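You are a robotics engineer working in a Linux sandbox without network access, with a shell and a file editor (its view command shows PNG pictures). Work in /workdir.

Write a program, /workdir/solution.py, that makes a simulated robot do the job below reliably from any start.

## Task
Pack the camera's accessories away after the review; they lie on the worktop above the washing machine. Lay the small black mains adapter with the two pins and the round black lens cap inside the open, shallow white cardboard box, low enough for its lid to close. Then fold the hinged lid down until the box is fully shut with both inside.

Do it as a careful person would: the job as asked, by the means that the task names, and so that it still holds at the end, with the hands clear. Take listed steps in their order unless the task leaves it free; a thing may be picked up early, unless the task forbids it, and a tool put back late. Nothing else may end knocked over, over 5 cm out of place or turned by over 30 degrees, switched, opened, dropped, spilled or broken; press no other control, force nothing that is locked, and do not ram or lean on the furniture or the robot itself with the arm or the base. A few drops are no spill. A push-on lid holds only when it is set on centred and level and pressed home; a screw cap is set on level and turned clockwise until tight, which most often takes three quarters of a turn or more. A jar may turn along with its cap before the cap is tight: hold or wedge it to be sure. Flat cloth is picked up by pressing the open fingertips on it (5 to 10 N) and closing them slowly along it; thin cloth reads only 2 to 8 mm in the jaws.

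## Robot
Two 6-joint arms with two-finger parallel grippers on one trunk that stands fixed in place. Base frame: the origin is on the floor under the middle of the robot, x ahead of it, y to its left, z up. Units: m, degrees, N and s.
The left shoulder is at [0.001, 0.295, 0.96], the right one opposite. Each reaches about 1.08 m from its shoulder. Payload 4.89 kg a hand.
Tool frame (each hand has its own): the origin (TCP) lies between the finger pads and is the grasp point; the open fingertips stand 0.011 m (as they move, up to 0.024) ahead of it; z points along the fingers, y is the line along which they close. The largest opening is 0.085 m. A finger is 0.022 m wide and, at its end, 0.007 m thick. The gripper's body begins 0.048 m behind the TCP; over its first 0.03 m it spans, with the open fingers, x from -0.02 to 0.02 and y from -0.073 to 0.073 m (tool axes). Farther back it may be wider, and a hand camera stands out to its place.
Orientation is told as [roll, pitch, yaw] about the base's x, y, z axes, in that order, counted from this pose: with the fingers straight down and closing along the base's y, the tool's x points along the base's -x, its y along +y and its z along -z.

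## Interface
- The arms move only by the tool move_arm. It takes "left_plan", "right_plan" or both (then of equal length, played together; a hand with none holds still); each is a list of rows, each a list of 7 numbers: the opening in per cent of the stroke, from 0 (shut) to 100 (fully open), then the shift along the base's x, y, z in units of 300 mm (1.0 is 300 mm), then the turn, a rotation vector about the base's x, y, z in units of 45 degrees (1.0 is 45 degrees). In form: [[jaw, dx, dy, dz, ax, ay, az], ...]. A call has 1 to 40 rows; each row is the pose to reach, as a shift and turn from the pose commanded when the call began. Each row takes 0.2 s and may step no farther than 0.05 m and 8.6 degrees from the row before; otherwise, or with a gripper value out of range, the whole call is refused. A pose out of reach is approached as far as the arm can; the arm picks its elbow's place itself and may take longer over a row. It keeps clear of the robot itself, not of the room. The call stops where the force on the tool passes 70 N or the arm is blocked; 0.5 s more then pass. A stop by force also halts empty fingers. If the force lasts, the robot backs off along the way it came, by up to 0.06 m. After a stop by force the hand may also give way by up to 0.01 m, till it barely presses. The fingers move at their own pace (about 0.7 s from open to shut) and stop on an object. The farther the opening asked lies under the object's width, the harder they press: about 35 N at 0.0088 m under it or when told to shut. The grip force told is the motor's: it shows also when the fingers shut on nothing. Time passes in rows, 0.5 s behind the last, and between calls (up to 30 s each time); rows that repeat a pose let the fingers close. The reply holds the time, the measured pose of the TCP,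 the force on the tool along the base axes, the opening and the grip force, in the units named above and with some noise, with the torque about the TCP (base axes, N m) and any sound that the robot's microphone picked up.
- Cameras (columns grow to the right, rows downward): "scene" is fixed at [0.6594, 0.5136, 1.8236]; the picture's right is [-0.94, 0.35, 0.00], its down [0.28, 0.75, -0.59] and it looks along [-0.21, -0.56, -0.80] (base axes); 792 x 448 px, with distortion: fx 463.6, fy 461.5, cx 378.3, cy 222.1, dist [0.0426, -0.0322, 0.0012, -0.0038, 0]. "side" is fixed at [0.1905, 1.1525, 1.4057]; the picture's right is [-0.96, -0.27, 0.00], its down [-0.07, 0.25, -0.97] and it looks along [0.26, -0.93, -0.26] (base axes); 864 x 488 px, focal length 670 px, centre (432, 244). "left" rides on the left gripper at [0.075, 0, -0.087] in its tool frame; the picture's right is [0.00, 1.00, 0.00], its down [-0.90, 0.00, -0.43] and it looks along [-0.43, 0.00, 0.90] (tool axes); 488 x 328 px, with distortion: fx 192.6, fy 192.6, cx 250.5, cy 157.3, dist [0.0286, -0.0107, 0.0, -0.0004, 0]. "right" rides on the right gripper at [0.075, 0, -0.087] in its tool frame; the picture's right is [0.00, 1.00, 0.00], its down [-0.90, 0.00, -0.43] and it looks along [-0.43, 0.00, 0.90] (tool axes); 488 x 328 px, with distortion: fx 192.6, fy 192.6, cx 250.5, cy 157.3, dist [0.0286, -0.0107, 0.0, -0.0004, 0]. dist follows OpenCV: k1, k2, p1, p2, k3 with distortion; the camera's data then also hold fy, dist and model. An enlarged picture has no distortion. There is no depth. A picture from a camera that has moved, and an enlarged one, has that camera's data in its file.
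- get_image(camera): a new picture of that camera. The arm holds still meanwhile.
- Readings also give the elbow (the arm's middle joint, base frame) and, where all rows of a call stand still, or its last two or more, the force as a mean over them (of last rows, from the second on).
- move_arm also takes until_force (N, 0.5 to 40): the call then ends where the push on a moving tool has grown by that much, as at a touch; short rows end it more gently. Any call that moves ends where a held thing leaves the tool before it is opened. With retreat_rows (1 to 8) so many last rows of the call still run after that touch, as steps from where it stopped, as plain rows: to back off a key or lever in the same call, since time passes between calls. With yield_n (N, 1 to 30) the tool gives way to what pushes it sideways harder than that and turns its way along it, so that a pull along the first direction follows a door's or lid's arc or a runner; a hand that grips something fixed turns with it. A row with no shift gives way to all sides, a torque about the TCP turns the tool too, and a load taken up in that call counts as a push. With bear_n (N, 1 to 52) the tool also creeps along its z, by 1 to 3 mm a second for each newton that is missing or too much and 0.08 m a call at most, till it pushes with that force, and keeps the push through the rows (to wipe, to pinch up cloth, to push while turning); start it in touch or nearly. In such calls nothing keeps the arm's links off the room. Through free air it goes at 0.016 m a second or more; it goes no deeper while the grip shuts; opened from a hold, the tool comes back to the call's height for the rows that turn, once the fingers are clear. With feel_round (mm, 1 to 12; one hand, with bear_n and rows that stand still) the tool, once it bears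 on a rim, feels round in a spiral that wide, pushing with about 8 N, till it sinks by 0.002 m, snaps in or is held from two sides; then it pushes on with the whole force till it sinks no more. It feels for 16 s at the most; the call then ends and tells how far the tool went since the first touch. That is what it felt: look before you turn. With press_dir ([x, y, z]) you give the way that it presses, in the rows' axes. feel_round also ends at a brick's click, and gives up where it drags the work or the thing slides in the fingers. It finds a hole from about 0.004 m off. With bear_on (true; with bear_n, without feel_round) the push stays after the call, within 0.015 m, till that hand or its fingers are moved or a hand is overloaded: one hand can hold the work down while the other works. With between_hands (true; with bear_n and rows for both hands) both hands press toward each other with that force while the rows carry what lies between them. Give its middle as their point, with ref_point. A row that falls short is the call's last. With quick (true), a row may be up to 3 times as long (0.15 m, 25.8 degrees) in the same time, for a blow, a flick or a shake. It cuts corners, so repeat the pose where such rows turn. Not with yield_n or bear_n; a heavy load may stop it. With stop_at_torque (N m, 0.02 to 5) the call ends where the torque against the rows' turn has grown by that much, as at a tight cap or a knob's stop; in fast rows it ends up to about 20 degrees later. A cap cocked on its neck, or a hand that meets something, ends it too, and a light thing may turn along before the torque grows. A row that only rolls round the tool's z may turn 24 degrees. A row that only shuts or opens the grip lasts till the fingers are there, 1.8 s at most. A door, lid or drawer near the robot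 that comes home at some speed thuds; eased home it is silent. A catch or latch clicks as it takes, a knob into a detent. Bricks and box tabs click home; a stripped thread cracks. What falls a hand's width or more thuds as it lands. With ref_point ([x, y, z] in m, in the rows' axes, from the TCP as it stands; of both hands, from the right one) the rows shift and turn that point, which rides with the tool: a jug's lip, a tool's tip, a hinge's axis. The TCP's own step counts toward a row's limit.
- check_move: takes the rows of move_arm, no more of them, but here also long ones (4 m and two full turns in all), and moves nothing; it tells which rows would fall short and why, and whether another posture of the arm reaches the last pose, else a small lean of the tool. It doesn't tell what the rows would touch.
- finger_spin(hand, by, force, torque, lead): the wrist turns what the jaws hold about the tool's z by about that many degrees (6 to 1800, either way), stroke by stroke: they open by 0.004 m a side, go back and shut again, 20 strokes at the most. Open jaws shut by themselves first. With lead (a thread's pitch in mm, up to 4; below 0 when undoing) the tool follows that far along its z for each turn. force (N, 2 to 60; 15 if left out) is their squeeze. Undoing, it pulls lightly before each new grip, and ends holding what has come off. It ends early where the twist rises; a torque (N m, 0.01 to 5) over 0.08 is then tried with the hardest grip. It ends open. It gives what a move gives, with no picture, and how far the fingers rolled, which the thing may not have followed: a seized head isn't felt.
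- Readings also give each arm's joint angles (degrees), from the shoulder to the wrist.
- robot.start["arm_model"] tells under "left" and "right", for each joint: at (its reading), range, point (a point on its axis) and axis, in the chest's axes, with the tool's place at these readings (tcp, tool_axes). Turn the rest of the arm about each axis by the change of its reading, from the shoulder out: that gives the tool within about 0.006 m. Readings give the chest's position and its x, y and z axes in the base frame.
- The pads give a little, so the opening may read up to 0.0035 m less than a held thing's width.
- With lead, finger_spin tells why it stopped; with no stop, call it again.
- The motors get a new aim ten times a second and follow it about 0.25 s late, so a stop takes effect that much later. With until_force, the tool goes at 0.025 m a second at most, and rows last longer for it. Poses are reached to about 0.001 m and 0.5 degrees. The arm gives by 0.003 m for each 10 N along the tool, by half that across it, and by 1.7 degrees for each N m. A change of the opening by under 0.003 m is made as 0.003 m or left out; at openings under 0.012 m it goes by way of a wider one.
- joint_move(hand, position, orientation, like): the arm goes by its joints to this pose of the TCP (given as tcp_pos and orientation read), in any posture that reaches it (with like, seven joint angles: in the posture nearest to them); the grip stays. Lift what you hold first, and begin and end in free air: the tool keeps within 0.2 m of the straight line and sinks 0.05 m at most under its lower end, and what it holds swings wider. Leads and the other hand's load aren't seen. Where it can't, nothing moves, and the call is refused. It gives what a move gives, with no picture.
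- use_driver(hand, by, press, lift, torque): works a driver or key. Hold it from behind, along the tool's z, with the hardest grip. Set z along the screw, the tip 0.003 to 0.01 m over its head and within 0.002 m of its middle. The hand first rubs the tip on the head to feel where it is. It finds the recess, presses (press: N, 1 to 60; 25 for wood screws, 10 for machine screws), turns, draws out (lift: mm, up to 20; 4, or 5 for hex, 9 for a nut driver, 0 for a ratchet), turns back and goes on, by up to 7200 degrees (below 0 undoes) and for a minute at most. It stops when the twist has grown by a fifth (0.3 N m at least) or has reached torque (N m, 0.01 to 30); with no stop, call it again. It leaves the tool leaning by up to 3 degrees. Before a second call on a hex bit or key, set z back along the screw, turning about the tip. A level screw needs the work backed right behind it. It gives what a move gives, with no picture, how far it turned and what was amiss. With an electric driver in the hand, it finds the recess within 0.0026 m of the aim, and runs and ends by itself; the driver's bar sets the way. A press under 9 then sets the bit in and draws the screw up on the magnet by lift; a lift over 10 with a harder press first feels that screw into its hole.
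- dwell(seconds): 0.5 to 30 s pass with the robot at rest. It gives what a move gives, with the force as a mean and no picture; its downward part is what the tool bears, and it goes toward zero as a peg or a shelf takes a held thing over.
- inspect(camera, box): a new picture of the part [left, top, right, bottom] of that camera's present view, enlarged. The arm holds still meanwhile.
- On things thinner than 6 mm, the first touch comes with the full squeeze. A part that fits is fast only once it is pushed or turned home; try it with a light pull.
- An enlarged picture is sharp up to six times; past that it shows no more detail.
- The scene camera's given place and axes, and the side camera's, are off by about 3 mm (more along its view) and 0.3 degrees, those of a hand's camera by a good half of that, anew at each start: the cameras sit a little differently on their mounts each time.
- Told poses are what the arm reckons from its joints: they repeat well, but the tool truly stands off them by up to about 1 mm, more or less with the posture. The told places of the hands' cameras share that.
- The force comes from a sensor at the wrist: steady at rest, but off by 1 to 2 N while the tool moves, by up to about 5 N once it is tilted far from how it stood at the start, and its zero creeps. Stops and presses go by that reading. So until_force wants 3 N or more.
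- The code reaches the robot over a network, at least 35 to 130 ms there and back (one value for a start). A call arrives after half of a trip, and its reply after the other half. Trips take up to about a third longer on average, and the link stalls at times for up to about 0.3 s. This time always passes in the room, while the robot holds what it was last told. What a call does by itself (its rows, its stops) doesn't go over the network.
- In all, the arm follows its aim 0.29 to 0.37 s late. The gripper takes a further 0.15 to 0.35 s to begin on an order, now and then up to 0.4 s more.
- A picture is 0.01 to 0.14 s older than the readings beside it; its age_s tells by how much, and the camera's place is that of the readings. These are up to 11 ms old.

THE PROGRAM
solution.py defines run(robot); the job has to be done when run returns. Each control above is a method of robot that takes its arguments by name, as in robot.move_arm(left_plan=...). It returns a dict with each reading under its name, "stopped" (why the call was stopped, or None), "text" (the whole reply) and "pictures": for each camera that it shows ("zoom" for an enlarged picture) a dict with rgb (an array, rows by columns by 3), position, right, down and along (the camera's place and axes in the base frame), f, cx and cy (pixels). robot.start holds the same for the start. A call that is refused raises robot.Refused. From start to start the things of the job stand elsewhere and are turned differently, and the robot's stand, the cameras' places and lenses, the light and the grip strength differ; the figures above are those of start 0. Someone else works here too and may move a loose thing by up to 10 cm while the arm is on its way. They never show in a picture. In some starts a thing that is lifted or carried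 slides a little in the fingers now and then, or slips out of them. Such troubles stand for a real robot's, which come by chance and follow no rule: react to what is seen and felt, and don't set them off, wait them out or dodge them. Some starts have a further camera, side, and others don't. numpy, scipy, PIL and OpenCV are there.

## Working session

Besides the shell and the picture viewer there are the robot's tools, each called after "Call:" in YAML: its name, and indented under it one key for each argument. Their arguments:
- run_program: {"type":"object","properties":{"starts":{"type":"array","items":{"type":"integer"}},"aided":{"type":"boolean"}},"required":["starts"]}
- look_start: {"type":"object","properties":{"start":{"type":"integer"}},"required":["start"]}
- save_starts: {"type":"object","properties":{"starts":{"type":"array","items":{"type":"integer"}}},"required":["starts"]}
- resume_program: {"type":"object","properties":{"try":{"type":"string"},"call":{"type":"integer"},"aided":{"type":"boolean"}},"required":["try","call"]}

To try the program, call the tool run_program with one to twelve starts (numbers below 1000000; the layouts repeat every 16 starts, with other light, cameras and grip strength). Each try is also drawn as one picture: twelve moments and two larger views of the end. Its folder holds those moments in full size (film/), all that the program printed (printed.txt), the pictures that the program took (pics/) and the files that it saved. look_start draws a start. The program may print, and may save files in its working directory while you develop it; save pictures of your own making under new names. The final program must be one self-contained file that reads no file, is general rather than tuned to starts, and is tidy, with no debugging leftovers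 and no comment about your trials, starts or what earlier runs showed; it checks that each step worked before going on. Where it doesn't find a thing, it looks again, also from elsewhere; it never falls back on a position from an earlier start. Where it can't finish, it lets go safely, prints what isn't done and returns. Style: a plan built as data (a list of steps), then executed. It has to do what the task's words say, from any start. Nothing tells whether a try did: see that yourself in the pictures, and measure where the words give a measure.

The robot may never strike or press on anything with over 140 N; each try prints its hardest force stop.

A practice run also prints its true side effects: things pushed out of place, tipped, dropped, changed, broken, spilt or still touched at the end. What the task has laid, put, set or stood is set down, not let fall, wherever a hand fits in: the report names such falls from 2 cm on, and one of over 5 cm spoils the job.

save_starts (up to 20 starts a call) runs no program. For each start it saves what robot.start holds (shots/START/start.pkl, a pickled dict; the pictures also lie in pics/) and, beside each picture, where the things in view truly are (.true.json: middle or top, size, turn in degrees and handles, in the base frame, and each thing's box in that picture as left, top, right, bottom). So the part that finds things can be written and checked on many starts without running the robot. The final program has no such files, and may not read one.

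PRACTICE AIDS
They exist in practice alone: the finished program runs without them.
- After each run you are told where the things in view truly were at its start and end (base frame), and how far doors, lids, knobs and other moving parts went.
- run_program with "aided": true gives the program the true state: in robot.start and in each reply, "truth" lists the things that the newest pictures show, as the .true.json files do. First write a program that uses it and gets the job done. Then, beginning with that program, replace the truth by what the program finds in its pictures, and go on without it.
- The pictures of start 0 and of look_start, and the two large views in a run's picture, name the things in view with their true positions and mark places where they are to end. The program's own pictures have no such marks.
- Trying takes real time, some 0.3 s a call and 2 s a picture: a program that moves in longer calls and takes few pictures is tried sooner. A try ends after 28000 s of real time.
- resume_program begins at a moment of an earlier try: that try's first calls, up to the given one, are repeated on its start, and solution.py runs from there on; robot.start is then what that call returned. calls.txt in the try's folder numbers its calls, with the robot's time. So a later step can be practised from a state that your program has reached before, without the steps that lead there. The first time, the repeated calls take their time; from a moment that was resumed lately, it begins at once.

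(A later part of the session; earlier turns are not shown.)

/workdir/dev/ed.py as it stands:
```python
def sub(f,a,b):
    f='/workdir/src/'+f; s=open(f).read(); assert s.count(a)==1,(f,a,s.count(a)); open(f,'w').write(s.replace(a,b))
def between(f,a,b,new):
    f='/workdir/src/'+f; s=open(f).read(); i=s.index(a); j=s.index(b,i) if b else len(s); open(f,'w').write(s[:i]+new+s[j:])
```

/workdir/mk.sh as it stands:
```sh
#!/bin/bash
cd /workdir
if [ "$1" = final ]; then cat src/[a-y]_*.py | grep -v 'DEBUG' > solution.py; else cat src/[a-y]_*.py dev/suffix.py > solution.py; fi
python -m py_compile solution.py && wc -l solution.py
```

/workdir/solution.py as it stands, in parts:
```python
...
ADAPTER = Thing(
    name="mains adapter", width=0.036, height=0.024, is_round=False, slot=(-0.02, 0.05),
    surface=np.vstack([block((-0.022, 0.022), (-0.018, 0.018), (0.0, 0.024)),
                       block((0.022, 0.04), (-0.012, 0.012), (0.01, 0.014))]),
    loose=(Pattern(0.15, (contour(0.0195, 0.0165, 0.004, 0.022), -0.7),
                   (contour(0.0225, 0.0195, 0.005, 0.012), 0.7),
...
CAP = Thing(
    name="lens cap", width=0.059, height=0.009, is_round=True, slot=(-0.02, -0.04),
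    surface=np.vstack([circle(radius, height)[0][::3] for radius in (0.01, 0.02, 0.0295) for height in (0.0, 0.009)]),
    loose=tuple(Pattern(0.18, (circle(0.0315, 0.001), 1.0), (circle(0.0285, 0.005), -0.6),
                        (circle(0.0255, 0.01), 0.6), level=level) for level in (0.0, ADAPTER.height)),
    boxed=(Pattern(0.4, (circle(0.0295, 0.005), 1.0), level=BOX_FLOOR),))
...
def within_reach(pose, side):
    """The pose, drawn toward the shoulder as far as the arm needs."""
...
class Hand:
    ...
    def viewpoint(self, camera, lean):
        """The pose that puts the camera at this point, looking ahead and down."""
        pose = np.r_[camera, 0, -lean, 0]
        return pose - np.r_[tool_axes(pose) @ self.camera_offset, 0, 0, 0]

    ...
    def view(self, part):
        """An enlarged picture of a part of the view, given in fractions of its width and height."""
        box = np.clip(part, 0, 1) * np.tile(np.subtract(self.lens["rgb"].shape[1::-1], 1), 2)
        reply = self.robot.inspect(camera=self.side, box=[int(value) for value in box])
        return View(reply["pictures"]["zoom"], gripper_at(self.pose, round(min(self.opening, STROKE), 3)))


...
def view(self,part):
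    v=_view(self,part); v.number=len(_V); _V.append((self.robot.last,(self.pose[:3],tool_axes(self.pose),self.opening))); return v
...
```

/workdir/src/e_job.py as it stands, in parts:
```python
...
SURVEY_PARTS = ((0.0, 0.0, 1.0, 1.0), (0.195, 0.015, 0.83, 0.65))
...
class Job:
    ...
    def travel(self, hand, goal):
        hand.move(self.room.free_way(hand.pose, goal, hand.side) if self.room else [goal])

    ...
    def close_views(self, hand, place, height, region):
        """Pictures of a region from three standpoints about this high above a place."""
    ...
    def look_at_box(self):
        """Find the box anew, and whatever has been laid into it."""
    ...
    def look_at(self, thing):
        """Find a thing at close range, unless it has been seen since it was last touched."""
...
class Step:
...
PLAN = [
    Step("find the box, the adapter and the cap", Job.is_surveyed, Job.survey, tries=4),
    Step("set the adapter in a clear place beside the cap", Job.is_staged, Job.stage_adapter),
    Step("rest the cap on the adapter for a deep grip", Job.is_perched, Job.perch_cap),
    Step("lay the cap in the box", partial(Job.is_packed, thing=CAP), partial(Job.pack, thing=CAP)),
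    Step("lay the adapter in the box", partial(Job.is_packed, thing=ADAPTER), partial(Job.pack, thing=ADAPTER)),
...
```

```bash
cd /workdir && cat src/e_job.py
```

```text
# ---------------------------------------------------------------- the job

SURVEY_LANES = {"right": (-0.03, -0.18, -0.33), "left": (0.42, 0.27, 0.12)}
SURVEY_STATIONS = ((0.40, 1.32, 5), (0.52, 1.32, 12), (0.62, 1.30, 15))  # the camera's x and z, the lean
SURVEY_PARTS = ((0.0, 0.0, 1.0, 1.0), (0.195, 0.015, 0.83, 0.65))
PARKING = {"left": (0.40, 0.42, 1.32), "right": (0.40, -0.42, 1.32)}
CLOSE_STANDPOINTS = ((-0.11, -0.06), (-0.02, 0.0), (-0.11, 0.06))  # the camera, from the place looked at
SHIFT_RADIUS = 0.11  # how far from its last place a thing is looked for at close range


class Job:
    """What is known of the worktop, and the actions that change it."""

    def __init__(self, robot):
        readings = dict(robot.start)
        self.left, self.right = Hand(robot, "left", readings), Hand(robot, "right", readings)
        self.fixtures = np.zeros((0, 3))
        self.room = self.box = self.lid_angle = None
        self.places = {}
        self.fresh = set()  # what has been seen since a hand last touched anything
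        self.is_shut = False

    # -- moving about

    def travel(self, hand, goal):
        hand.move(self.room.free_way(hand.pose, goal, hand.side) if self.room else [goal])

    def park(self, hand):
        goal = hand.viewpoint(PARKING[hand.side], 5)
        if np.linalg.norm((hand.pose - goal)[:3]) > 0.01:
            hand.aimed_opening = STROKE
            self.travel(hand, goal)

    def make_room_for(self, hand):
        self.park(self.right if hand is self.left else self.left)

    def obstacles(self, things=()):
        return np.vstack([self.fixtures, self.box.to_base(box_surface(self.lid_angle)),
                          *(self.places[thing].to_base(thing.surface) for thing in things)])

    # -- looking

    def survey(self):
        """Map the worktop with both hand cameras and find the box, the cap and the adapter."""
        views = []
        for hand in (self.right, self.left):
            self.make_room_for(hand)
            hand.aimed_opening = STROKE
            for lane, y in enumerate(SURVEY_LANES[hand.side]):
                for x, z, lean in SURVEY_STATIONS[::-1 if lane % 2 else 1]:
                    self.travel(hand, hand.viewpoint((x, y, z), lean))
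                    views += [hand.view(part) for part in SURVEY_PARTS]

        grid = Grid(*WORK_AREA, 0.002)
        box = search(views, rim_pattern(), grid, np.arange(-44, 45, 2), True)
        if box.certainty < 1:
            raise Trouble("the box is not to be seen")
        self.box, self.lid_angle = box, measure_lid(views, box)
        cloud = edge_cloud(views)
        on_box = cKDTree(box.to_base(box_surface(self.lid_angle))).query(cloud)[0] < 0.012
        self.fixtures = cloud[~on_box & ~within_box(box, cloud, 0.008)]
        self.places, self.fresh = {}, set()
        for thing in (CAP, ADAPTER):
            self.places[thing] = place = self.best_place(thing, views, grid)
            low = self.fixtures[:, 2] < WORKTOP + place.level + thing.height + 0.012
            self.fixtures = self.fixtures[~(low & (place.distance(self.fixtures) < 0.05))]
        self.room = Room(self.obstacles())

    def best_place(self, thing, views, grid, allowed=True):
        """Where the views show a thing best: loose on the worktop or in the box."""
        feet = grid.points()
        tall = self.fixtures[self.fixtures[:, 2] > WORKTOP + 0.05, :2]
        allowed = allowed & (cKDTree(tall).query(feet[..., :2], distance_upper_bound=0.02)[0] > thing.width / 2)
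        if thing is ADAPTER and self.places[CAP].level < OVERHANG:
            allowed = allowed & (self.places[CAP].distance(feet) > 0.03)
        yaws = [0.0] if thing.is_round else np.arange(0, 360, 8)
        choices = ((thing.loose, ~within_box(self.box, feet, 0.01)), (thing.boxed, within_box(self.box, feet, -0.01)))
        found = [search(views, pattern, grid, yaws, allowed & part)
                 for patterns, part in choices for pattern in patterns]
        return max(found, key=lambda place: place.certainty)

    def close_views(self, hand, place, height, region):
        """Pictures of a region from three standpoints about this high above a place."""
        self.make_room_for(hand)
        views = []
        for standpoint in CLOSE_STANDPOINTS:
            cameras = [place.foot + [*standpoint, height] + [-back, 0, rise]
                       for back, rise in product((0.0, 0.04, 0.08, 0.16), (0.0, 0.05))]
            poses = [within_reach(hand.viewpoint(camera, 10), hand.side) for camera in cameras]
            self.travel(hand, max(poses, key=lambda pose: min(self.room.clearance(gripper_at(pose, STROKE)), 0.035)))
            views.append(hand.view(hand.frame(region)))
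        return views

    def look_at_box(self):
        """Find the box anew, and whatever has been laid into it."""
        region = self.box.to_base(block((-0.13, 0.13), (-0.14, 0.14), (0.0, 0.22), 1.0))
        views = self.close_views(self.right, self.box, 0.4, region)
        grid = Grid.around(self.box, 0.28, 0.002)
        box = search(views, rim_pattern(), grid, self.box.yaw + np.arange(-30, 31, 2),
                     self.box.distance(grid.points()) < SHIFT_RADIUS)
        if box.certainty < 1:
            self.places = {}
            raise Trouble("the box is not where it was")
        packed = [thing for thing in (CAP, ADAPTER) if self.is_packed(thing)]
        self.box, self.lid_angle = box, measure_lid(views, box)
        self.room = Room(self.obstacles())
        self.fresh.add("box")
        for thing in packed:
            self.accept(thing, self.best_place(thing, views, Grid.around(box, 0.2, 0.0015)))

    def look_at(self, thing):
        """Find a thing at close range, unless it has been seen since it was last touched."""
        if thing in self.fresh:
            return
        if self.is_packed(thing):
            self.look_at_box()
            return
        last = self.places[thing]
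        for radius in (0.02, SHIFT_RADIUS):
            span = (-radius - 0.06, radius + 0.06)
            views = self.close_views(self.left, last, 0.3, last.foot + block(span, span, (0.0, 0.0), 1.0))
            grid = Grid.around(last, span[1], 0.0015)
            place = self.best_place(thing, views, grid, last.distance(grid.points()) < radius)
            if place.certainty >= 1:
                break
        self.accept(thing, place)

    def accept(self, thing, place):
        if place.certainty < 1:
            self.places = {}
            raise Trouble(f"the {thing.name} is not where it was expected")
        self.places[thing] = place
        self.fresh.add(thing)

    # -- what holds

    def is_surveyed(self):
        return len(self.places) == 2

    def is_packed(self, thing):
        return thing in self.places and bool(within_box(self.box, self.places[thing].foot))

    def is_perched(self):
        return self.is_packed(CAP) or CAP in self.places and self.places[CAP].level > OVERHANG

    def is_staged(self):
        if self.is_perched() or not self.is_surveyed():
            return self.is_perched()
        planner = self.planner(ADAPTER)
        return self.perch_cost(planner, self.places[ADAPTER].yaw)[tuple(planner.origin)] < 3.0

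    # -- carrying

    def planner(self, thing):
        """A planner over the part of the worktop between the box, the cap and the adapter."""
        corners = self.box.to_base(block(*zip(-BOX_HALF, BOX_HALF), (0.0, 0.0), 1.0))
        feet = np.vstack([corners, *(place.foot for place in self.places.values())])[:, :2]
        front = corners[:, 0].min()
        room = Room(self.obstacles([other for other in self.places if other is not thing]))
        return Planner(room, self.places[thing], (front + 0.02, feet[:, 1].min()), feet.max(0) + [0.09, 0.02], front)

    def perch_cost(self, planner, yaw):
        """How ill each place suits the adapter as a rest for the cap."""
        grip = Grip(CAP, 0, 0, ADAPTER.height)
        yaws = [(yaw + twist + 180) % 360 - 180 for twist in (0, 180)]
        hand = np.min([planner.strain(grip, ADAPTER.height, tool_yaw, False) for tool_yaw in yaws
                       if YAW_RANGE[0] <= tool_yaw <= YAW_RANGE[1]], axis=0)
        rest = crowding(planner.clearances(CAP.surface * [1.4, 1.4, 1]))
        return 0.3 * (hand + rest) + planner.exposure - 1 + (self.places[CAP].distance(planner.feet) / 0.12) ** 3

    def stage_adapter(self):
        for thing in (CAP, ADAPTER):
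            self.look_at(thing)
        planner = self.planner(ADAPTER)
        self.carry(planner.route(ADAPTER, 0.0, partial(self.perch_cost, planner)))

    def perch_cap(self):
        for thing in (ADAPTER, CAP):
            self.look_at(thing)
        if self.is_perched() or not self.is_staged():
            return
        planner = self.planner(CAP)
        rest = replace(self.places[ADAPTER], level=ADAPTER.height)
        distance = rest.distance(planner.feet)
        route = planner.route(CAP, rest.level, lambda yaw: np.where(distance == distance.min(), 0, np.inf), 0.2)
        self.carry(replace(route, end=rest))

    def pack(self, thing):
        if "box" not in self.fresh:
            self.look_at_box()
            self.fresh.discard(thing)
        self.look_at(thing)
        if thing is CAP and not self.is_perched():
            return
        planner = self.planner(thing)
        own = self.box.to_own(planner.feet)[..., :2]

        def end_cost(yaw):
            outline = (thing.surface @ turn("z", yaw - self.box.yaw).T)[:, :2]
            margin = np.minimum(BOX_HALF - own - outline.max(0), BOX_HALF + own + outline.min(0)).min(-1) - BOX_WALL
            beside = planner.clearances(thing.surface @ turn("z", yaw).T + UP * BOX_FLOOR)
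            cost = 0.3 * crowding(beside) + (np.linalg.norm(own - thing.slot, axis=-1) / 0.03) ** 2
            return np.where((margin > 0.008) & (beside > LEAST_CLEARANCE), cost, np.inf)

        self.carry(planner.route(thing, BOX_FLOOR, end_cost))

    def carry(self, route):
        """Pick a thing up, carry it along a route, set it down and see where it lies."""
        thing = route.grip.thing
        self.make_room_for(self.left)
        self.fresh.clear()
        try:
            self.pick_up(route)
            if not self.deliver(route):
                self.deliver(route.back_from(self.left.pose))
                raise Trouble(f"the {thing.name} met something on its way and was taken back")
        finally:
            self.let_go(thing)
        self.look_at(thing)
        if route.end.distance(self.places[thing].foot) > 0.02:
            raise Trouble(f"the {thing.name} is not where it was set down")

    def pick_up(self, route):
        """Feel for the ground beside the thing, so that the fingertips take it at the right height."""
        hand, thing, pose, level = self.left, route.grip.thing, route.first_pose, route.start.level
        hand.aimed_opening = opening = thing.width + JAW_PLAY
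        self.travel(hand, raised(pose, LEVELS[-1] - level))
        growth = (tip_length(thing.width) - tip_length(opening)) * -tool_axes(pose)[2, 2]
        spare = TIP_GAP + growth + (level - route.grip.overhang if route.grip.overhang else 0.0)
        early = hand.lower([raised(pose, LEVELS[2] - level), raised(pose, -spare)], 0.008)
        if early > 0.005:
            raise Trouble(f"the fingers met something on their way to the {thing.name}")
        hand.move([raised(pose, early if early > -0.005 else 0.0)])
        hand.set_opening(0.0)
        if abs(hand.opening - thing.width) > 0.004:
            raise Trouble(f"the fingers did not close on the {thing.name}")

    def deliver(self, route):
        """Bring the held thing to rest at the route's end; returns whether nothing was in the way."""
        hand, thing = self.left, route.grip.thing
        arrived = not hand.follow(route.way)
        if arrived:
            arrived = hand.lower([route.last_pose], 0.014, route.end.level + 0.006) < 0.022
        if hand.opening < thing.width - 0.006 or "left the tool" in (hand.readings["stopped"] or ""):
            self.places[thing] = replace(route.start, x=hand.pose[0], y=hand.pose[1], level=0.0)
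            raise Trouble(f"the {thing.name} slipped out of the fingers")
        self.places[thing] = route.end
        return arrived

    def let_go(self, thing):
        """Open the fingers and lift them clear."""
        hand = self.left
        if hand.aimed_opening == 0:
            hand.set_opening(min(max(hand.opening, thing.width) + JAW_PLAY, STROKE))
        height = max(WORKTOP + LEVELS[2] + 0.02 - hand.pose[2], 0.0)
        hand.follow([raised(hand.pose, height), within_reach(raised(hand.pose, height + 0.08), "left")], 0.025)

    # -- the lid

    def lid_pose(self, angle, lean, depth, offset, opening):
        """The right hand astride the lid's edge, which lies this deep between the fingers."""
        pose = np.r_[0, 0, 0, -lean, 0, 90 + self.box.yaw]
        _, across, along = tool_axes(pose).T
        pose[:3] = self.box.to_base(lid_edge(angle)) + along * (depth - tip_length(opening)) - across * offset
        return pose

    def fold_lid(self):
        """Lead the lid down between loosely parted fingers, so that it neither falls nor drags the box."""
        hand, gap = self.right, 0.03
        if "box" not in self.fresh:
            self.look_at_box()
        if not (self.is_packed(CAP) and self.is_packed(ADAPTER)):
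            return
        self.make_room_for(hand)
        self.fresh.clear()
        hand.aimed_opening = 0.045
        above, astride = (self.lid_pose(self.lid_angle, 15, depth, -0.004, 0.045) for depth in (-0.035, 0.02))
        self.travel(hand, above)
        if hand.follow([astride], until_force=5):
            hand.move([above])
            raise Trouble("the fingers met the lid's edge")
        hand.aimed_opening = gap
        arc = [self.lid_pose(angle, np.interp(angle, [8, 75], [55, 15]), np.interp(angle, [6, 30], [0.011, 0.018]),
                             np.interp(angle, [30, 75], [gap / 2, 0]), gap)
               for angle in np.linspace(self.lid_angle - 4, 6, 22)]
        drawing_out = [self.lid_pose(angle, 55, depth, gap / 2, gap)
                       for angle, depth in ((4, 0.008), (2.5, 0.005), (1, 0.002), (0, -0.002), (0, -0.008))]
        hand.move(arc)
        hand.move(drawing_out, 0.001)
        self.lid_angle = 0.0
        clear = self.lid_pose(0, 55, -0.04, gap / 2 + 0.012, gap)
        hand.move([clear, raised(clear, 0.06)])

    def press_lid(self):
        """Touch the lid near its free edge: it is shut if it is felt at the height of the rim."""
        hand = self.right
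        top = self.box.to_base([0.02 - BOX_HALF[0], 0.0, SHUT_HEIGHT + tip_length(hand.aimed_opening)])
        touch = np.r_[top, 0, 0, 90 + self.box.yaw]
        hand.move([raised(touch, 0.07)])
        early = hand.lower([touch], 0.012, 0.008)
        hand.move([raised(touch, 0.07)])
        if early < -0.005:
            self.look_at_box()
            raise Trouble("the lid has not come down")
        if early > 0.004:
            raise Trouble("the lid does not lie flat on the box")
        self.is_shut = True


# ---------------------------------------------------------------- the plan

@dataclass(frozen=True)
class Step:
    aim: str
    is_done: Callable
    act: Callable
    tries: int = 5


PLAN = [
    Step("find the box, the adapter and the cap", Job.is_surveyed, Job.survey, tries=4),
    Step("set the adapter in a clear place beside the cap", Job.is_staged, Job.stage_adapter),
    Step("rest the cap on the adapter for a deep grip", Job.is_perched, Job.perch_cap),
    Step("lay the cap in the box", partial(Job.is_packed, thing=CAP), partial(Job.pack, thing=CAP)),
    Step("lay the adapter in the box", partial(Job.is_packed, thing=ADAPTER), partial(Job.pack, thing=ADAPTER)),
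    Step("fold the lid down", lambda job: job.lid_angle == 0, Job.fold_lid, tries=3),
    Step("make sure that the box is shut", lambda job: job.is_shut, Job.press_lid, tries=3),
]


def run(robot):
    """Always work on the first step that does not hold, so that a mishap leads back to the step it undid."""
    job, tries = Job(robot), Counter()
    while step := next((step for step in PLAN if not step.is_done(job)), None):
        if tries[step] == step.tries:
            break
        tries[step] += 1
        try:
            step.act(job)
        except (Trouble, robot.Refused) as trouble:
            print(f"Trying to {step.aim}: {trouble}.")
    for hand in (job.left, job.right):
        try:
            job.park(hand)
        except (Trouble, robot.Refused) as trouble:
            print(f"Withdrawing: {trouble}.")
    print("Not done: " + "; ".join(step.aim for step in PLAN if not step.is_done(job)) + "." if step else "Done.")
```

```bash
cd /workdir && cat dev/lib.py dev/ed.py dev/suffix.py dev/t_plan.py dev/t_fix.py dev/t_cloud.py; ls dev runs | head -120
```

```text
import sys,pickle,time,glob
sys.path.insert(0,'/workdir/dev')
from showviews import sheet,lab
exec(compile(''.join(open(f).read() for f in sorted(glob.glob('/workdir/src/[a-y]_*.py'))),'/workdir/solution.py','exec'))
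def mkview(p,pose):
    pos,A,w=pose
    return View(p,pos+gripper_surface(round(min(w,STROKE),3))@A.T)
def true_place(T,thing):
    t=T[thing.name]; c=np.array(t['centre'])
    if not thing.is_round: c=c-turn('z',t['yaw'])[:,0]*0.009
    return Place(c[0],c[1],t['yaw'],t['foot_top_z'][0]-.9)
def wrapd(a): return (a+180)%360-180
def err(p,q): return '(%+.1f %+.1f %+4.0f) s=%.2f'%((p.x-q.x)*1e3,(p.y-q.y)*1e3,wrapd(p.yaw-q.yaw),p.certainty)
def sub(f,a,b):
    f='/workdir/src/'+f; s=open(f).read(); assert s.count(a)==1,(f,a,s.count(a)); open(f,'w').write(s.replace(a,b))
def between(f,a,b,new):
    f='/workdir/src/'+f; s=open(f).read(); i=s.index(a); j=s.index(b,i) if b else len(s); open(f,'w').write(s[:i]+new+s[j:])


# ======== dev logging
import pickle,time
_T={}; _V=[]; _EV=[]; _t=[0.0]
def LOG(*a):
    with open('log.txt','a') as f: print('%.0f'%_t[0],*a,file=f)
class Proxy:
    def __init__(s,r): s._r=r; s.start=r.start; s.Refused=r.Refused; s._note(r.start)
    def _note(s,r):
        _t[0]=r.get('t',_t[0])
        for t in r.get('truth',[]): _T[t['name']]=t
    def inspect(s,**k):
        r=s._r.inspect(**k); s._note(r); s.last=r['pictures']['zoom']; return r
    def move_arm(s,**k):
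        r=s._r.move_arm(**k); s._note(r); h='left' if 'left_plan' in k else 'right'
        LOG(' ',h[0],len(k[h+'_plan']),r[h+'_tcp_pos'],r[h+'_orientation'],'F',r[h+'_contact_force'],'w',r[h+'_opening'],(r['stopped'] or '')[:80],*[l for l in r['text'].split('\n') if 'heard' in l])
        return r
_view=Hand.view
def view(self,part):
    v=_view(self,part); v.number=len(_V); _V.append((self.robot.last,(self.pose[:3],tool_axes(self.pose),self.opening))); return v
Hand.view=view
def _fmt(p): return '(%.4f %.4f %.0f L%.3f c%.2f)'%(p.x,p.y,p.yaw,p.level,p.certainty)
_bp=Job.best_place
def best_place(self,thing,views,grid,allowed=True):
    p=_bp(self,thing,views,grid,allowed); t=_T.get(thing.name); e=''
    if t:
        c=np.array(t['centre'])-(0 if thing.is_round else turn('z',t['yaw'])[:,0]*.009)
        e='err %+.1f %+.1f yaw %+.0f L%.3f tilt %d'%((p.x-c[0])*1e3,(p.y-c[1])*1e3,0 if thing.is_round else (p.yaw-t['yaw']+180)%360-180,t['foot_top_z'][0]-.9,t['tilt'])
    LOG('SEE',thing.name,len(views),_fmt(p),e); _EV.append((thing.name,[v.number for v in views],dict(_T))); return p
Job.best_place=best_place
_ml=measure_lid
def measure_lid(views,box):
    a=_ml(views,box); t=_T.get('camera box'); LOG('BOX',_fmt(box),a,*(t and (t['centre'],t['yaw'],_T['camera box lid']['now']) or ())); _EV.append(('box',[v.number for v in views],dict(_T))); return a
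_carry=Job.carry
def carry(self,r):
    d=[x for x in DEBUG if x[0]==r.grip][-1]; DEBUG.clear()
    LOG('CARRY',r.grip.thing.name,'lean',r.grip.lean,'yaw %.0f>%.0f cost %.1f toll %.1f clear %.0f top %.3f'%(r.way[0][5],r.way[-1][5],d[1],d[3],d[2].min()*1e3,max(p[2] for p in r.way)),_fmt(r.end))
    np.save('fixtures.npy',self.fixtures); _carry(self,r)
Job.carry=carry
_lower=Hand.lower
def lower(self,*a):
    e=_lower(self,*a); LOG('EARLY %.1f'%(e*1e3)); return e
Hand.lower=lower
_run=run
def run(robot):
    try: _run(Proxy(robot))
    finally: pickle.dump((_V,_EV),open('looks.pkl','wb'))
from lib import *
import os
from t_cloud import hmap
LAY={0:(0,0,.518,.28,84),1:(.05,.1,.71,.267,-38),2:(0,.05,.523,.158,-67),3:(.1,.05,.533,.097,1),4:(0,0,.524,.186,88),5:(0,0,.579,.138,172),6:(.05,.1,.731,.235,-174),7:(.05,0,.519,.117,-103),8:(0,.1,.536,.149,-56),9:(0,.05,.56,.13,-90),10:(.05,0,.515,.27,-91),11:(.05,.05,.531,.259,21),12:(.05,.05,.531,.147,-109),13:(.05,.05,.729,.263,157),14:(.05,.05,.527,.102,129),15:(.1,.05,.549,.142,6)}
def draw(job,r,txt):
    box=job.box; g=Grid((box.x-.15,box.x+.27),(box.y-.13,box.y+.55),0.0017); im=hmap(job.obstacles(list(job.places)),g)
    for k,p in enumerate(r.poses):
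        u,v=int((p[1]-g.corner[1])/g.cell),int((p[0]-g.corner[0])/g.cell)
        cv2.circle(im,(u,v),2,(255,255,255) if p[2]<.945 else (0,255,255) if p[2]<.97 else (255,0,255) if p[2]<1.02 else (0,0,255),-1)
        if k in(0,len(r.poses)-1):
            A=tool_axes(p); e=A[:2,1]*.045/g.cell; c=A[:2,0]*.08/g.cell
            cv2.line(im,(int(u-e[1]),int(v-e[0])),(int(u+e[1]),int(v+e[0])),(160,160,160)); cv2.line(im,(u,v),(int(u+c[1]),int(v+c[0])),(255,0,255))
    cv2.putText(im,txt,(3,14),0,0.45,(0,255,255)); return im
class Fake(Job):
    def __init__(self): self.fresh={'box'}; self.is_shut=False; self.t=time.time()
    def look_at(self,t): pass
    def carry(self,r):
        object.__setattr__(r,'poses',[r.first_pose,*r.way,r.last_pose])
        th=r.grip.thing; d=[x for x in DEBUG if x[0]==r.grip][-1]; n=len(DEBUG); DEBUG.clear()
        txt='%d %s lean %d yaw %.0f>%.0f cost %.1f toll %.1f'%(s,th.name[:1],r.grip.lean,r.poses[0][5],r.poses[-1][5],d[1],d[3])
        print(txt,'minclear %.0f rows %d end(%.3f %.3f) n%d t %.0f'%(d[2].min()*1e3,len(subdivide(r.poses[:-1],LONGEST_STEP)),r.end.x-dx,r.end.y-dy,n,time.time()-self.t)); self.t=time.time()
        ims.append(draw(self,r,txt)); self.places[th]=r.end
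if __name__=='__main__':
    P=np.load('runs/012_start8/cloud.npy'); b0=Place(.6,-.11,0)
    P=P[~(cKDTree(b0.to_base(box_surface(98))).query(P)[0]<.012)&~within_box(b0,P,.008)]-[0,.1,0]
    P=P[~((P[:,2]<.936)&(np.hypot(P[:,0]-.536,P[:,1]-.149)<.05))]
    ims=[]
    for s in map(int,sys.argv[1:]):
        dx,dy,x,y,yaw=LAY[s]; j=Fake(); j.box=Place(.6+dx,-.21+dy,0); j.lid_angle=98; j.fixtures=P+[dx,dy,0]
        j.places={CAP:Place(.72+dx,.16+dy,0),ADAPTER:Place(x+dx-.009*np.cos(np.radians(yaw)),y+dy-.009*np.sin(np.radians(yaw)),yaw)}
        for rep in range(6):
            step=next(st for st in PLAN if not st.is_done(j))
            if step is PLAN[-2]: break
            try: step.act(j)
            except Trouble as e: print(s,e); break
    sheet(ims,'m%s.png'%os.environ.get('M','1'),4)
from lib import *
from t_cloud import hmap
import os
ims=[]
for run in sys.argv[1:]:
    V,EV=pickle.load(open(f'runs/{run}/looks.pkl','rb')); T=EV[0][2]
    f=f'runs/{run}/cloud.npy'
    if not os.path.exists(f): np.save(f,edge_cloud([mkview(*V[n]) for n in EV[0][1]]))
    P=np.load(f); b=T['camera box']['centre']; g=Grid((b[0]-.2,b[0]+.36),(b[1]-.14,b[1]+.62),0.002)
    im=hmap(P,g); cv2.putText(im,run,(3,14),0,0.45,(0,255,255)); ims.append(im)
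sheet(ims,'m1.png',4)
from lib import *
def hmap(Q,g):
    c,ins=g.cells(Q); H=np.zeros(g.shape); np.maximum.at(H,c,Q[ins,2]-0.9)
    im=cv2.applyColorMap((H/0.34*255).clip(0,255).astype(np.uint8),cv2.COLORMAP_TURBO); im[H<=0]=0; return im
if __name__=='__main__':
  ims=[]; tags=sys.argv[1].split(',')
  for run in sys.argv[2:]:
    S,T=pickle.load(open(f'runs/{run}/survey.pkl','rb'))
    V=[mkview(p,pose) for tag,p,side,pose in S if tag in tags]; t=time.time()
    P,w,a=edge_cloud(V,((0.38,1.08),(-.44,.56)),np.arange(0.8,1.22,0.003)); print(time.time()-t,len(P))
    b=Place(*T['camera box inside']['top'][:2],0); g=Grid((b.x-.13,b.x+.32),(b.y-.14,b.y+.56),0.002)
    print(err(search(V,rim_pattern(),Grid(*WORK_AREA,0.003),np.arange(-90,90,3)),b),err(search(V,CAP.on_worktop,Grid(*WORK_AREA,0.002),[-90]),true_place(T,CAP)))
    for thr,n in((0.18,6),(0.22,5),(0.22,7),(0.26,5)): ims.append(hmap(P[(a>thr)&(w>=n*len(tags))],g))
  sheet([cv2.resize(i,None,fx=1.4,fy=1.4,interpolation=cv2.INTER_NEAREST) for i in ims],'m1.png',4)
dev:
aided.py
aided_full_v1.py
aided_full_v2.py
base.py
collect.py
core.py
deep.py
ed.py
grip_overlay.py
lib.py
ortho.py
showviews.py
suffix.py
sweep.py
t_box.py
t_box2.py
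t_close.py
t_close2.py
t_cloud.py
t_find.py
t_fix.py
t_gap.py
t_look.py
t_plan.py
t_prof.py
t_sweep.py
t_sweep2.py

runs:
002_start0
003_start0
004_start0
005_start0
006_start0
006_start5
007_start0
008_start0
008_start3
009_start0
010_start6
011_start1
011_start2
011_start21
011_start4
011_start7
011_start8
011_start9
012_start10
012_start13
012_start14
012_start3
012_start5
012_start8
013_start0
014_start8
015_start13
015_start17
015_start22
015_start29
015_start33
015_start38
015_start45
015_start6
016_start0
017_start3
017_start5
017_start7
017_start8
```

View /workdir/start0/pics/000_scene.png

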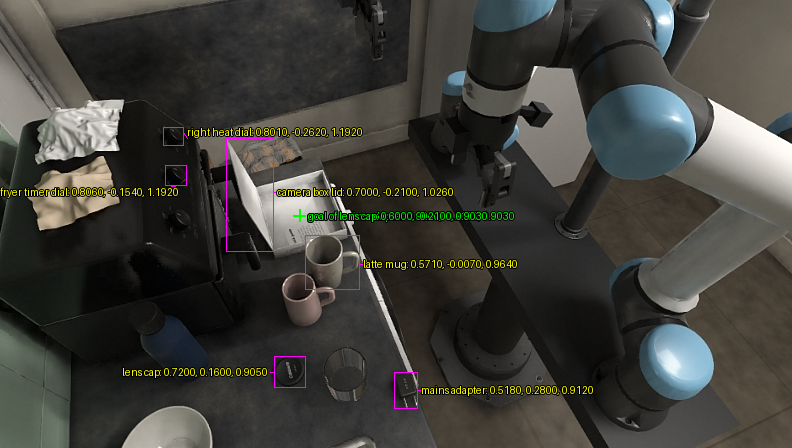

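```bash
cd /workdir && for r in 016_start0 017_start5 017_start7 017_start8 017_start3; do echo == $r; grep -v '^[0-9]*   [lr] ' runs/$r/log.txt | cut -c1-170; cat runs/$r/printed.txt | cut -c1-200; done; python dev/t_fix.py 017_start5 017_start7 017_start8 017_start3
```

```text
== 016_start0
36 BOX (0.6004 -0.2056 0 L0.000 c1.45) 97.75 [0.6, -0.21, 0.918] -90.0 98.0
36 SEE lens cap 36 (0.7203 0.1609 0 L0.000 c1.27) err +0.3 +0.9 yaw +0 L0.000 tilt 0
36 SEE mains adapter 36 (0.5167 0.2721 83 L0.000 c1.44) err -0.4 +1.0 yaw -1 L0.000 tilt 0
64 SEE lens cap 3 (0.7209 0.1607 0 L0.000 c1.87) err +0.9 +0.7 yaw +0 L0.000 tilt 0
69 SEE mains adapter 3 (0.5178 0.2730 85 L0.000 c1.80) err +0.8 +2.0 yaw +1 L0.000 tilt 0
69 CARRY mains adapter lean 10 yaw -95>-80 cost 3.9 toll 1.0 clear 14 top 0.964 (0.7658 0.2490 100 L0.000 c0.00)
88 EARLY 0.3
104 EARLY 14.4
114 SEE mains adapter 3 (0.7675 0.2493 99 L0.000 c2.01) err +1.1 +1.2 yaw +0 L0.000 tilt 0
121 SEE lens cap 3 (0.7214 0.1605 0 L0.000 c1.70) err +1.4 +0.5 yaw +0 L0.000 tilt 0
121 CARRY lens cap lean 0 yaw -75>-75 cost 1.3 toll 0.0 clear 16 top 0.959 (0.7675 0.2493 99 L0.024 c2.01)
138 EARLY 0.9
148 EARLY 1.0
158 SEE lens cap 3 (0.7688 0.2498 0 L0.024 c1.37) err +1.8 +1.8 yaw +0 L0.024 tilt 0
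165 BOX (0.6008 -0.2045 0 L0.000 c2.22) 96.5 [0.6, -0.21, 0.918] -90.0 98.0
176 SEE lens cap 3 (0.7686 0.2489 0 L0.024 c1.30) err +1.6 +0.9 yaw +0 L0.024 tilt 0
176 CARRY lens cap lean -10 yaw 105>120 cost 6.7 toll 0.6 clear 20 top 1.077 (0.6006 -0.2391 120 L0.003 c0.00)
193 EARLY 0.6
211 EARLY 0.7
224 BOX (0.6005 -0.2048 0 L0.000 c2.10) 97.0 [0.6, -0.21, 0.918] -90.0 97.9
224 SEE lens cap 3 (0.6024 -0.2373 0 L0.003 c1.79) err +1.4 +1.7 yaw +0 L0.004 tilt 0
234 SEE mains adapter 3 (0.7676 0.2482 99 L0.000 c2.02) err +1.2 +0.1 yaw +0 L0.000 tilt 0
234 CARRY mains adapter lean 10 yaw -81>54 cost 5.0 toll 0.1 clear 20 top 1.096 (0.5836 -0.1518 234 L0.003 c0.00)
254 EARLY 0.5
272 EARLY 10.6
286 BOX (0.6008 -0.2045 0 L0.000 c2.06) 96.5 [0.6, -0.21, 0.918] -90.0 97.9
286 SEE lens cap 3 (0.6020 -0.2370 0 L0.003 c1.86) err +0.0 +2.0 yaw +0 L0.004 tilt 0
286 SEE mains adapter 3 (0.5854 -0.1471 54 L0.003 c1.51) err +1.1 +2.6 yaw -180 L0.004 tilt 0
319 EARLY -0.7
Done.
== 017_start5
32 BOX (0.5964 -0.2063 -0 L0.000 c1.69) 98.0 [0.6, -0.21, 0.918] -90.0 98.0
32 SEE lens cap 36 (0.7183 0.1589 0 L0.000 c1.09) err -1.7 -1.1 yaw +0 L0.000 tilt 0
32 SEE mains adapter 36 (0.5927 0.1361 173 L0.000 c0.93) err +4.7 -0.7 yaw +1 L0.000 tilt 0
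65 SEE lens cap 3 (0.7189 0.1602 0 L0.000 c1.70) err -1.1 +0.2 yaw +0 L0.000 tilt 0
70 SEE mains adapter 3 (0.5944 0.1341 170 L0.000 c1.27) err +6.5 -2.6 yaw -2 L0.000 tilt 0
Trying to set the adapter in a clear place beside the cap: there is no clear way to grip and carry the mains adapter.
Trying to set the adapter in a clear place beside the cap: there is no clear way to grip and carry the mains adapter.
Trying to set the adapter in a clear place beside the cap: there is no clear way to grip and carry the mains adapter.
Trying to set the adapter in a clear place beside the cap: there is no clear way to grip and carry the mains adapter.
Trying to set the adapter in a clear place beside the cap: there is no clear way to grip and carry the mains adapter.
Not done: set the adapter in a clear place beside the cap; rest the cap on the adapter for a deep grip; lay the cap in the box; lay the adapter in the box; fold the lid down; make sure that the box is
== 017_start7
34 BOX (0.6524 -0.2103 0 L0.000 c1.44) 97.5 [0.65, -0.21, 0.918] -90.0 98.0
34 SEE lens cap 36 (0.7650 0.1610 0 L0.000 c1.13) err -5.0 +1.0 yaw +0 L0.000 tilt 0
34 SEE mains adapter 36 (0.5741 0.1221 256 L0.000 c0.93) err +3.0 -3.7 yaw -1 L0.000 tilt 0
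66 SEE lens cap 3 (0.7663 0.1615 0 L0.000 c1.85) err -3.7 +1.5 yaw +0 L0.000 tilt 0
71 SEE mains adapter 3 (0.5676 0.1276 256 L0.000 c1.98) err -3.4 +1.8 yaw -1 L0.000 tilt 0
Trying to set the adapter in a clear place beside the cap: there is no clear way to grip and carry the mains adapter.
Trying to set the adapter in a clear place beside the cap: there is no clear way to grip and carry the mains adapter.
Trying to set the adapter in a clear place beside the cap: there is no clear way to grip and carry the mains adapter.
Trying to set the adapter in a clear place beside the cap: there is no clear way to grip and carry the mains adapter.
Trying to set the adapter in a clear place beside the cap: there is no clear way to grip and carry the mains adapter.
Not done: set the adapter in a clear place beside the cap; rest the cap on the adapter for a deep grip; lay the cap in the box; lay the adapter in the box; fold the lid down; make sure that the box is
== 017_start8
33 BOX (0.5991 -0.1089 0 L0.000 c1.95) 98.0 [0.6, -0.11, 0.918] -90.0 98.0
33 SEE lens cap 36 (0.7183 0.2583 0 L0.000 c1.39) err -1.7 -1.7 yaw +0 L0.000 tilt 0
33 SEE mains adapter 36 (0.5281 0.2547 306 L0.000 c1.90) err -2.9 -1.8 yaw +2 L0.000 tilt 0
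66 SEE lens cap 3 (0.7189 0.2589 0 L0.000 c2.05) err -1.1 -1.1 yaw +0 L0.000 tilt 0
71 SEE mains adapter 3 (0.5313 0.2549 302 L0.000 c1.45) err +0.3 -1.5 yaw -2 L0.000 tilt 0
71 CARRY mains adapter lean -25 yaw -58>-148 cost 5.6 toll 1.5 clear 16 top 1.002 (0.8033 0.2709 -148 L0.000 c0.00)
86 EARLY -0.3
101 EARLY 0.2
114 SEE mains adapter 3 (0.8050 0.2734 214 L0.000 c1.66) err -0.6 +1.5 yaw +1 L0.000 tilt 0
120 SEE lens cap 3 (0.7195 0.2587 0 L0.000 c1.66) err -0.5 -1.3 yaw +0 L0.000 tilt 0
120 CARRY lens cap lean 0 yaw 15>30 cost 1.7 toll 0.0 clear 16 top 0.959 (0.8050 0.2734 214 L0.024 c1.66)
136 EARLY 0.2
150 EARLY -24.2
159 SEE lens cap 3 (0.8041 0.2717 0 L0.000 c1.85) err -0.9 -1.3 yaw +0 L0.000 tilt 0
164 SEE mains adapter 3 (0.7250 0.1934 0 L0.000 c-1.00) err -112.6 -142.5 yaw +147 L0.000 tilt 0
169 SEE mains adapter 3 (0.8360 0.3343 211 L0.000 c2.19) err -1.5 -1.6 yaw -2 L0.000 tilt 0
169 CARRY mains adapter lean -40 yaw -149>-104 cost 6.5 toll 3.7 clear 26 top 1.001 (0.7640 0.3503 -104 L0.000 c0.00)
191 EARLY 2.2
202 EARLY -1.2
213 SEE mains adapter 3 (0.7644 0.3516 256 L0.000 c1.96) err -0.6 -1.2 yaw -1 L0.000 tilt 0
219 SEE lens cap 3 (0.8047 0.2715 0 L0.000 c1.88) err -0.3 -1.5 yaw +0 L0.000 tilt 0
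219 CARRY lens cap lean 0 yaw -15>-15 cost 2.2 toll 0.0 clear 16 top 0.959 (0.7644 0.3516 256 L0.024 c1.96)
235 EARLY -0.0
245 EARLY -0.1
253 SEE lens cap 3 (0.7627 0.3499 0 L0.024 c1.40) err -1.3 -2.1 yaw +0 L0.024 tilt 0
261 BOX (0.5995 -0.1079 -0 L0.000 c2.21) 97.0 [0.6, -0.11, 0.918] -90.0 98.0
273 SEE lens cap 3 (0.7625 0.3497 0 L0.024 c1.36) err -1.5 -2.3 yaw +0 L0.024 tilt 0
273 CARRY lens cap lean -10 yaw 75>60 cost 7.0 toll 0.8 clear 20 top 1.077 (0.5945 -0.1383 60 L0.003 c0.00)
290 EARLY 0.1
304 EARLY 0.0
318 BOX (0.5992 -0.1082 -0 L0.000 c2.28) 97.25 [0.6, -0.11, 0.918] -90.0 97.9
318 SEE lens cap 3 (0.5952 -0.1370 0 L0.003 c1.91) err -0.8 -1.0 yaw +0 L0.004 tilt 0
330 SEE mains adapter 3 (0.7647 0.3520 256 L0.000 c2.14) err -0.3 -0.7 yaw -1 L0.000 tilt 0
330 CARRY mains adapter lean 0 yaw 76>91 cost 5.2 toll 0.0 clear 18 top 1.095 (0.5887 -0.0480 271 L0.003 c0.00)
351 EARLY 0.1
365 EARLY 4.4
377 BOX (0.5995 -0.1079 -0 L0.000 c2.30) 97.0 [0.6, -0.11, 0.918] -90.0 97.9
377 SEE lens cap 3 (0.5955 -0.1367 0 L0.003 c1.93) err -0.5 -0.7 yaw +0 L0.004 tilt 0
377 SEE mains adapter 3 (0.5181 0.0252 90 L0.000 c1.40) err -70.7 +72.2 yaw +179 L0.004 tilt 0
377 CARRY mains adapter lean 0 yaw 90>90 cost 15.1 toll 1.7 clear 8 top 1.000 (0.5901 -0.0628 90 L0.003 c0.00)
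400 EARLY -0.3
416 BOX (0.5992 -0.1075 0 L0.000 c2.18) 97.25 [0.6, -0.11, 0.918] -90.0 97.9
416 SEE lens cap 3 (0.5952 -0.1363 0 L0.003 c1.96) err -0.8 -0.3 yaw +0 L0.004 tilt 0
428 SEE mains adapter 3 (0.5050 0.0285 86 L0.000 c0.76) err -83.9 +75.5 yaw +175 L0.004 tilt 0
433 SEE mains adapter 3 (0.5912 -0.0479 90 L0.003 c1.20) err +2.3 -0.9 yaw +179 L0.004 tilt 0
433 CARRY mains adapter lean 0 yaw 90>90 cost 1.8 toll 0.1 clear 28 top 0.963 (0.5912 -0.0639 90 L0.003 c0.00)
451 EARLY 1.8
460 EARLY 1.7
474 BOX (0.5996 -0.1078 -0 L0.000 c2.23) 97.0 [0.6, -0.11, 0.918] -90.0 97.8
474 SEE lens cap 3 (0.5956 -0.1366 0 L0.003 c1.91) err -0.4 -0.6 yaw +0 L0.004 tilt 0
474 SEE mains adapter 3 (0.5909 -0.0639 88 L0.003 c1.66) err -0.1 +0.1 yaw +178 L0.004 tilt 0
508 EARLY -1.8
Trying to lay the adapter in the box: the mains adapter is not where it was set down.
Trying to lay the adapter in the box: the fingers did not close on the mains adapter.
Done.
== 017_start3
33 BOX (0.6971 -0.1590 -0 L0.000 c2.62) 98.75 [0.7, -0.16, 0.918] -90.0 98.0
33 SEE lens cap 36 (0.8176 0.2083 0 L0.000 c1.15) err -2.4 -1.7 yaw +0 L0.000 tilt 0
33 SEE mains adapter 36 (0.6208 0.1447 2 L0.000 c1.47) err -3.2 -2.2 yaw +1 L0.000 tilt 0
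65 SEE lens cap 3 (0.8182 0.2074 0 L0.000 c2.02) err -1.8 -2.6 yaw +0 L0.000 tilt 0
71 SEE mains adapter 3 (0.6211 0.1442 2 L0.000 c1.99) err -2.9 -2.6 yaw +1 L0.000 tilt 0
71 CARRY mains adapter lean 0 yaw 2>-73 cost 6.6 toll 0.8 clear 16 top 0.939 (0.6771 0.1762 -73 L0.000 c0.00)
87 EARLY -0.1
98 EARLY -0.1
107 SEE mains adapter 3 (0.6752 0.1713 288 L0.000 c1.88) err -3.2 -2.3 yaw +1 L0.000 tilt 0
115 SEE lens cap 3 (0.8188 0.2073 0 L0.000 c2.00) err -1.2 -2.7 yaw +0 L0.000 tilt 0
115 CARRY mains adapter lean 10 yaw -72>-12 cost 5.9 toll 1.2 clear 15 top 0.964 (0.9072 0.2273 -12 L0.000 c0.00)
130 EARLY -0.1
142 EARLY 0.1
149 SEE mains adapter 3 (0.9036 0.2259 347 L0.000 c1.75) err -2.6 -0.9 yaw -1 L0.000 tilt 0
156 SEE lens cap 3 (0.8186 0.2071 0 L0.000 c1.99) err -1.4 -2.9 yaw +0 L0.000 tilt 0
156 CARRY lens cap lean 10 yaw 15>-15 cost 2.3 toll 0.4 clear 16 top 0.960 (0.9036 0.2259 347 L0.024 c1.75)
172 EARLY 0.3
182 EARLY 1.6
189 SEE lens cap 3 (0.9049 0.2227 0 L0.024 c1.57) err -1.1 -2.3 yaw +0 L0.024 tilt 0
199 BOX (0.6982 -0.1593 -0 L0.000 c2.97) 98.5 [0.7, -0.16, 0.918] -90.0 98.0
210 SEE lens cap 3 (0.9047 0.2225 0 L0.024 c1.39) err -1.3 -2.5 yaw +0 L0.024 tilt 0
210 CARRY lens cap lean 10 yaw -15>-30 cost 7.1 toll 1.2 clear 29 top 1.077 (0.6887 -0.1775 -30 L0.003 c0.00)
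224 EARLY 0.4
238 EARLY -0.1
251 BOX (0.6979 -0.1589 -0 L0.000 c3.01) 98.75 [0.7, -0.16, 0.918] -90.0 97.9
251 SEE lens cap 3 (0.6879 -0.1779 0 L0.003 c1.96) err -2.1 +0.1 yaw +0 L0.004 tilt 0
263 SEE mains adapter 3 (0.9032 0.2254 349 L0.000 c1.53) err -3.0 -1.5 yaw +1 L0.000 tilt 0
263 CARRY mains adapter lean 10 yaw -11>79 cost 7.2 toll 0.1 clear 20 top 1.096 (0.6872 -0.1106 79 L0.003 c0.00)
278 EARLY -0.3
293 EARLY 3.4
305 BOX (0.6975 -0.1586 -0 L0.000 c2.90) 98.75 [0.7, -0.16, 0.918] -90.0 97.9
305 SEE lens cap 3 (0.6882 -0.1776 0 L0.003 c1.94) err -1.8 +0.4 yaw +0 L0.004 tilt 0
305 SEE mains adapter 3 (0.6851 -0.1065 80 L0.003 c1.78) err -2.2 +1.4 yaw +1 L0.004 tilt 0
338 EARLY -1.5
Done.
```

View /workdir/m1.png

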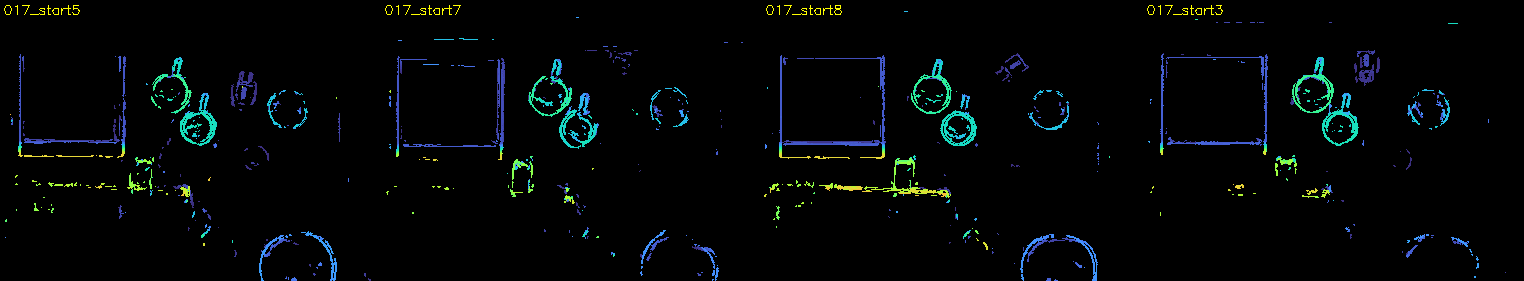

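```bash
cd /workdir && cat > /tmp/e1.py <<'EOF'
from ed import *
between('e_job.py','SURVEY_LANES =','PARKING =','''SURVEY_LANES = {"right": (-0.04, -0.19, -0.34), "left": (0.42, 0.27, 0.12)}
SURVEY_STATIONS = ((0.38, 1.32, 5), (0.48, 1.30, 0), (0.58, 1.30, 0),
                   (0.58, 1.38, 25), (0.52, 1.27, 35), (0.44, 1.40, 25))  # the camera's x and z, and the lean
SURVEY_PART = (0.195, 0.015, 0.83, 0.65)
''')
sub('e_job.py','''                    self.travel(hand, hand.viewpoint((x, y, z), lean))
                    views += [hand.view(part) for part in SURVEY_PARTS]
''','''                    self.travel(hand, within_reach(hand.viewpoint((x, y, z), lean), hand.side))
                    views.append(hand.view(SURVEY_PART))
''')
sub('e_job.py','CLOSE_STANDPOINTS = ((-0.11, -0.06), (-0.02, 0.0), (-0.11, 0.06))','CLOSE_STANDPOINTS = ((-0.13, -0.07), (-0.02, 0.0), (-0.13, 0.07))')
sub('e_job.py','hand.viewpoint(camera, 10)','hand.viewpoint(camera, 0)')
sub('e_job.py','self.close_views(self.left, last, 0.3,','self.close_views(self.left, last, 0.34,')
EOF
PYTHONPATH=dev python /tmp/e1.py && cat > dev/suffix_survey.py <<'EOF'
PLAN[:]=[PLAN[0], Step('look',lambda j: 'box' in j.fresh and CAP in j.fresh and ADAPTER in j.fresh, lambda j:(j.look_at(CAP),j.look_at(ADAPTER),j.look_at_box()),1)]
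EOF
./mk.sh && cat dev/suffix_survey.py >> solution.py
```

```text
1083 solution.py
```

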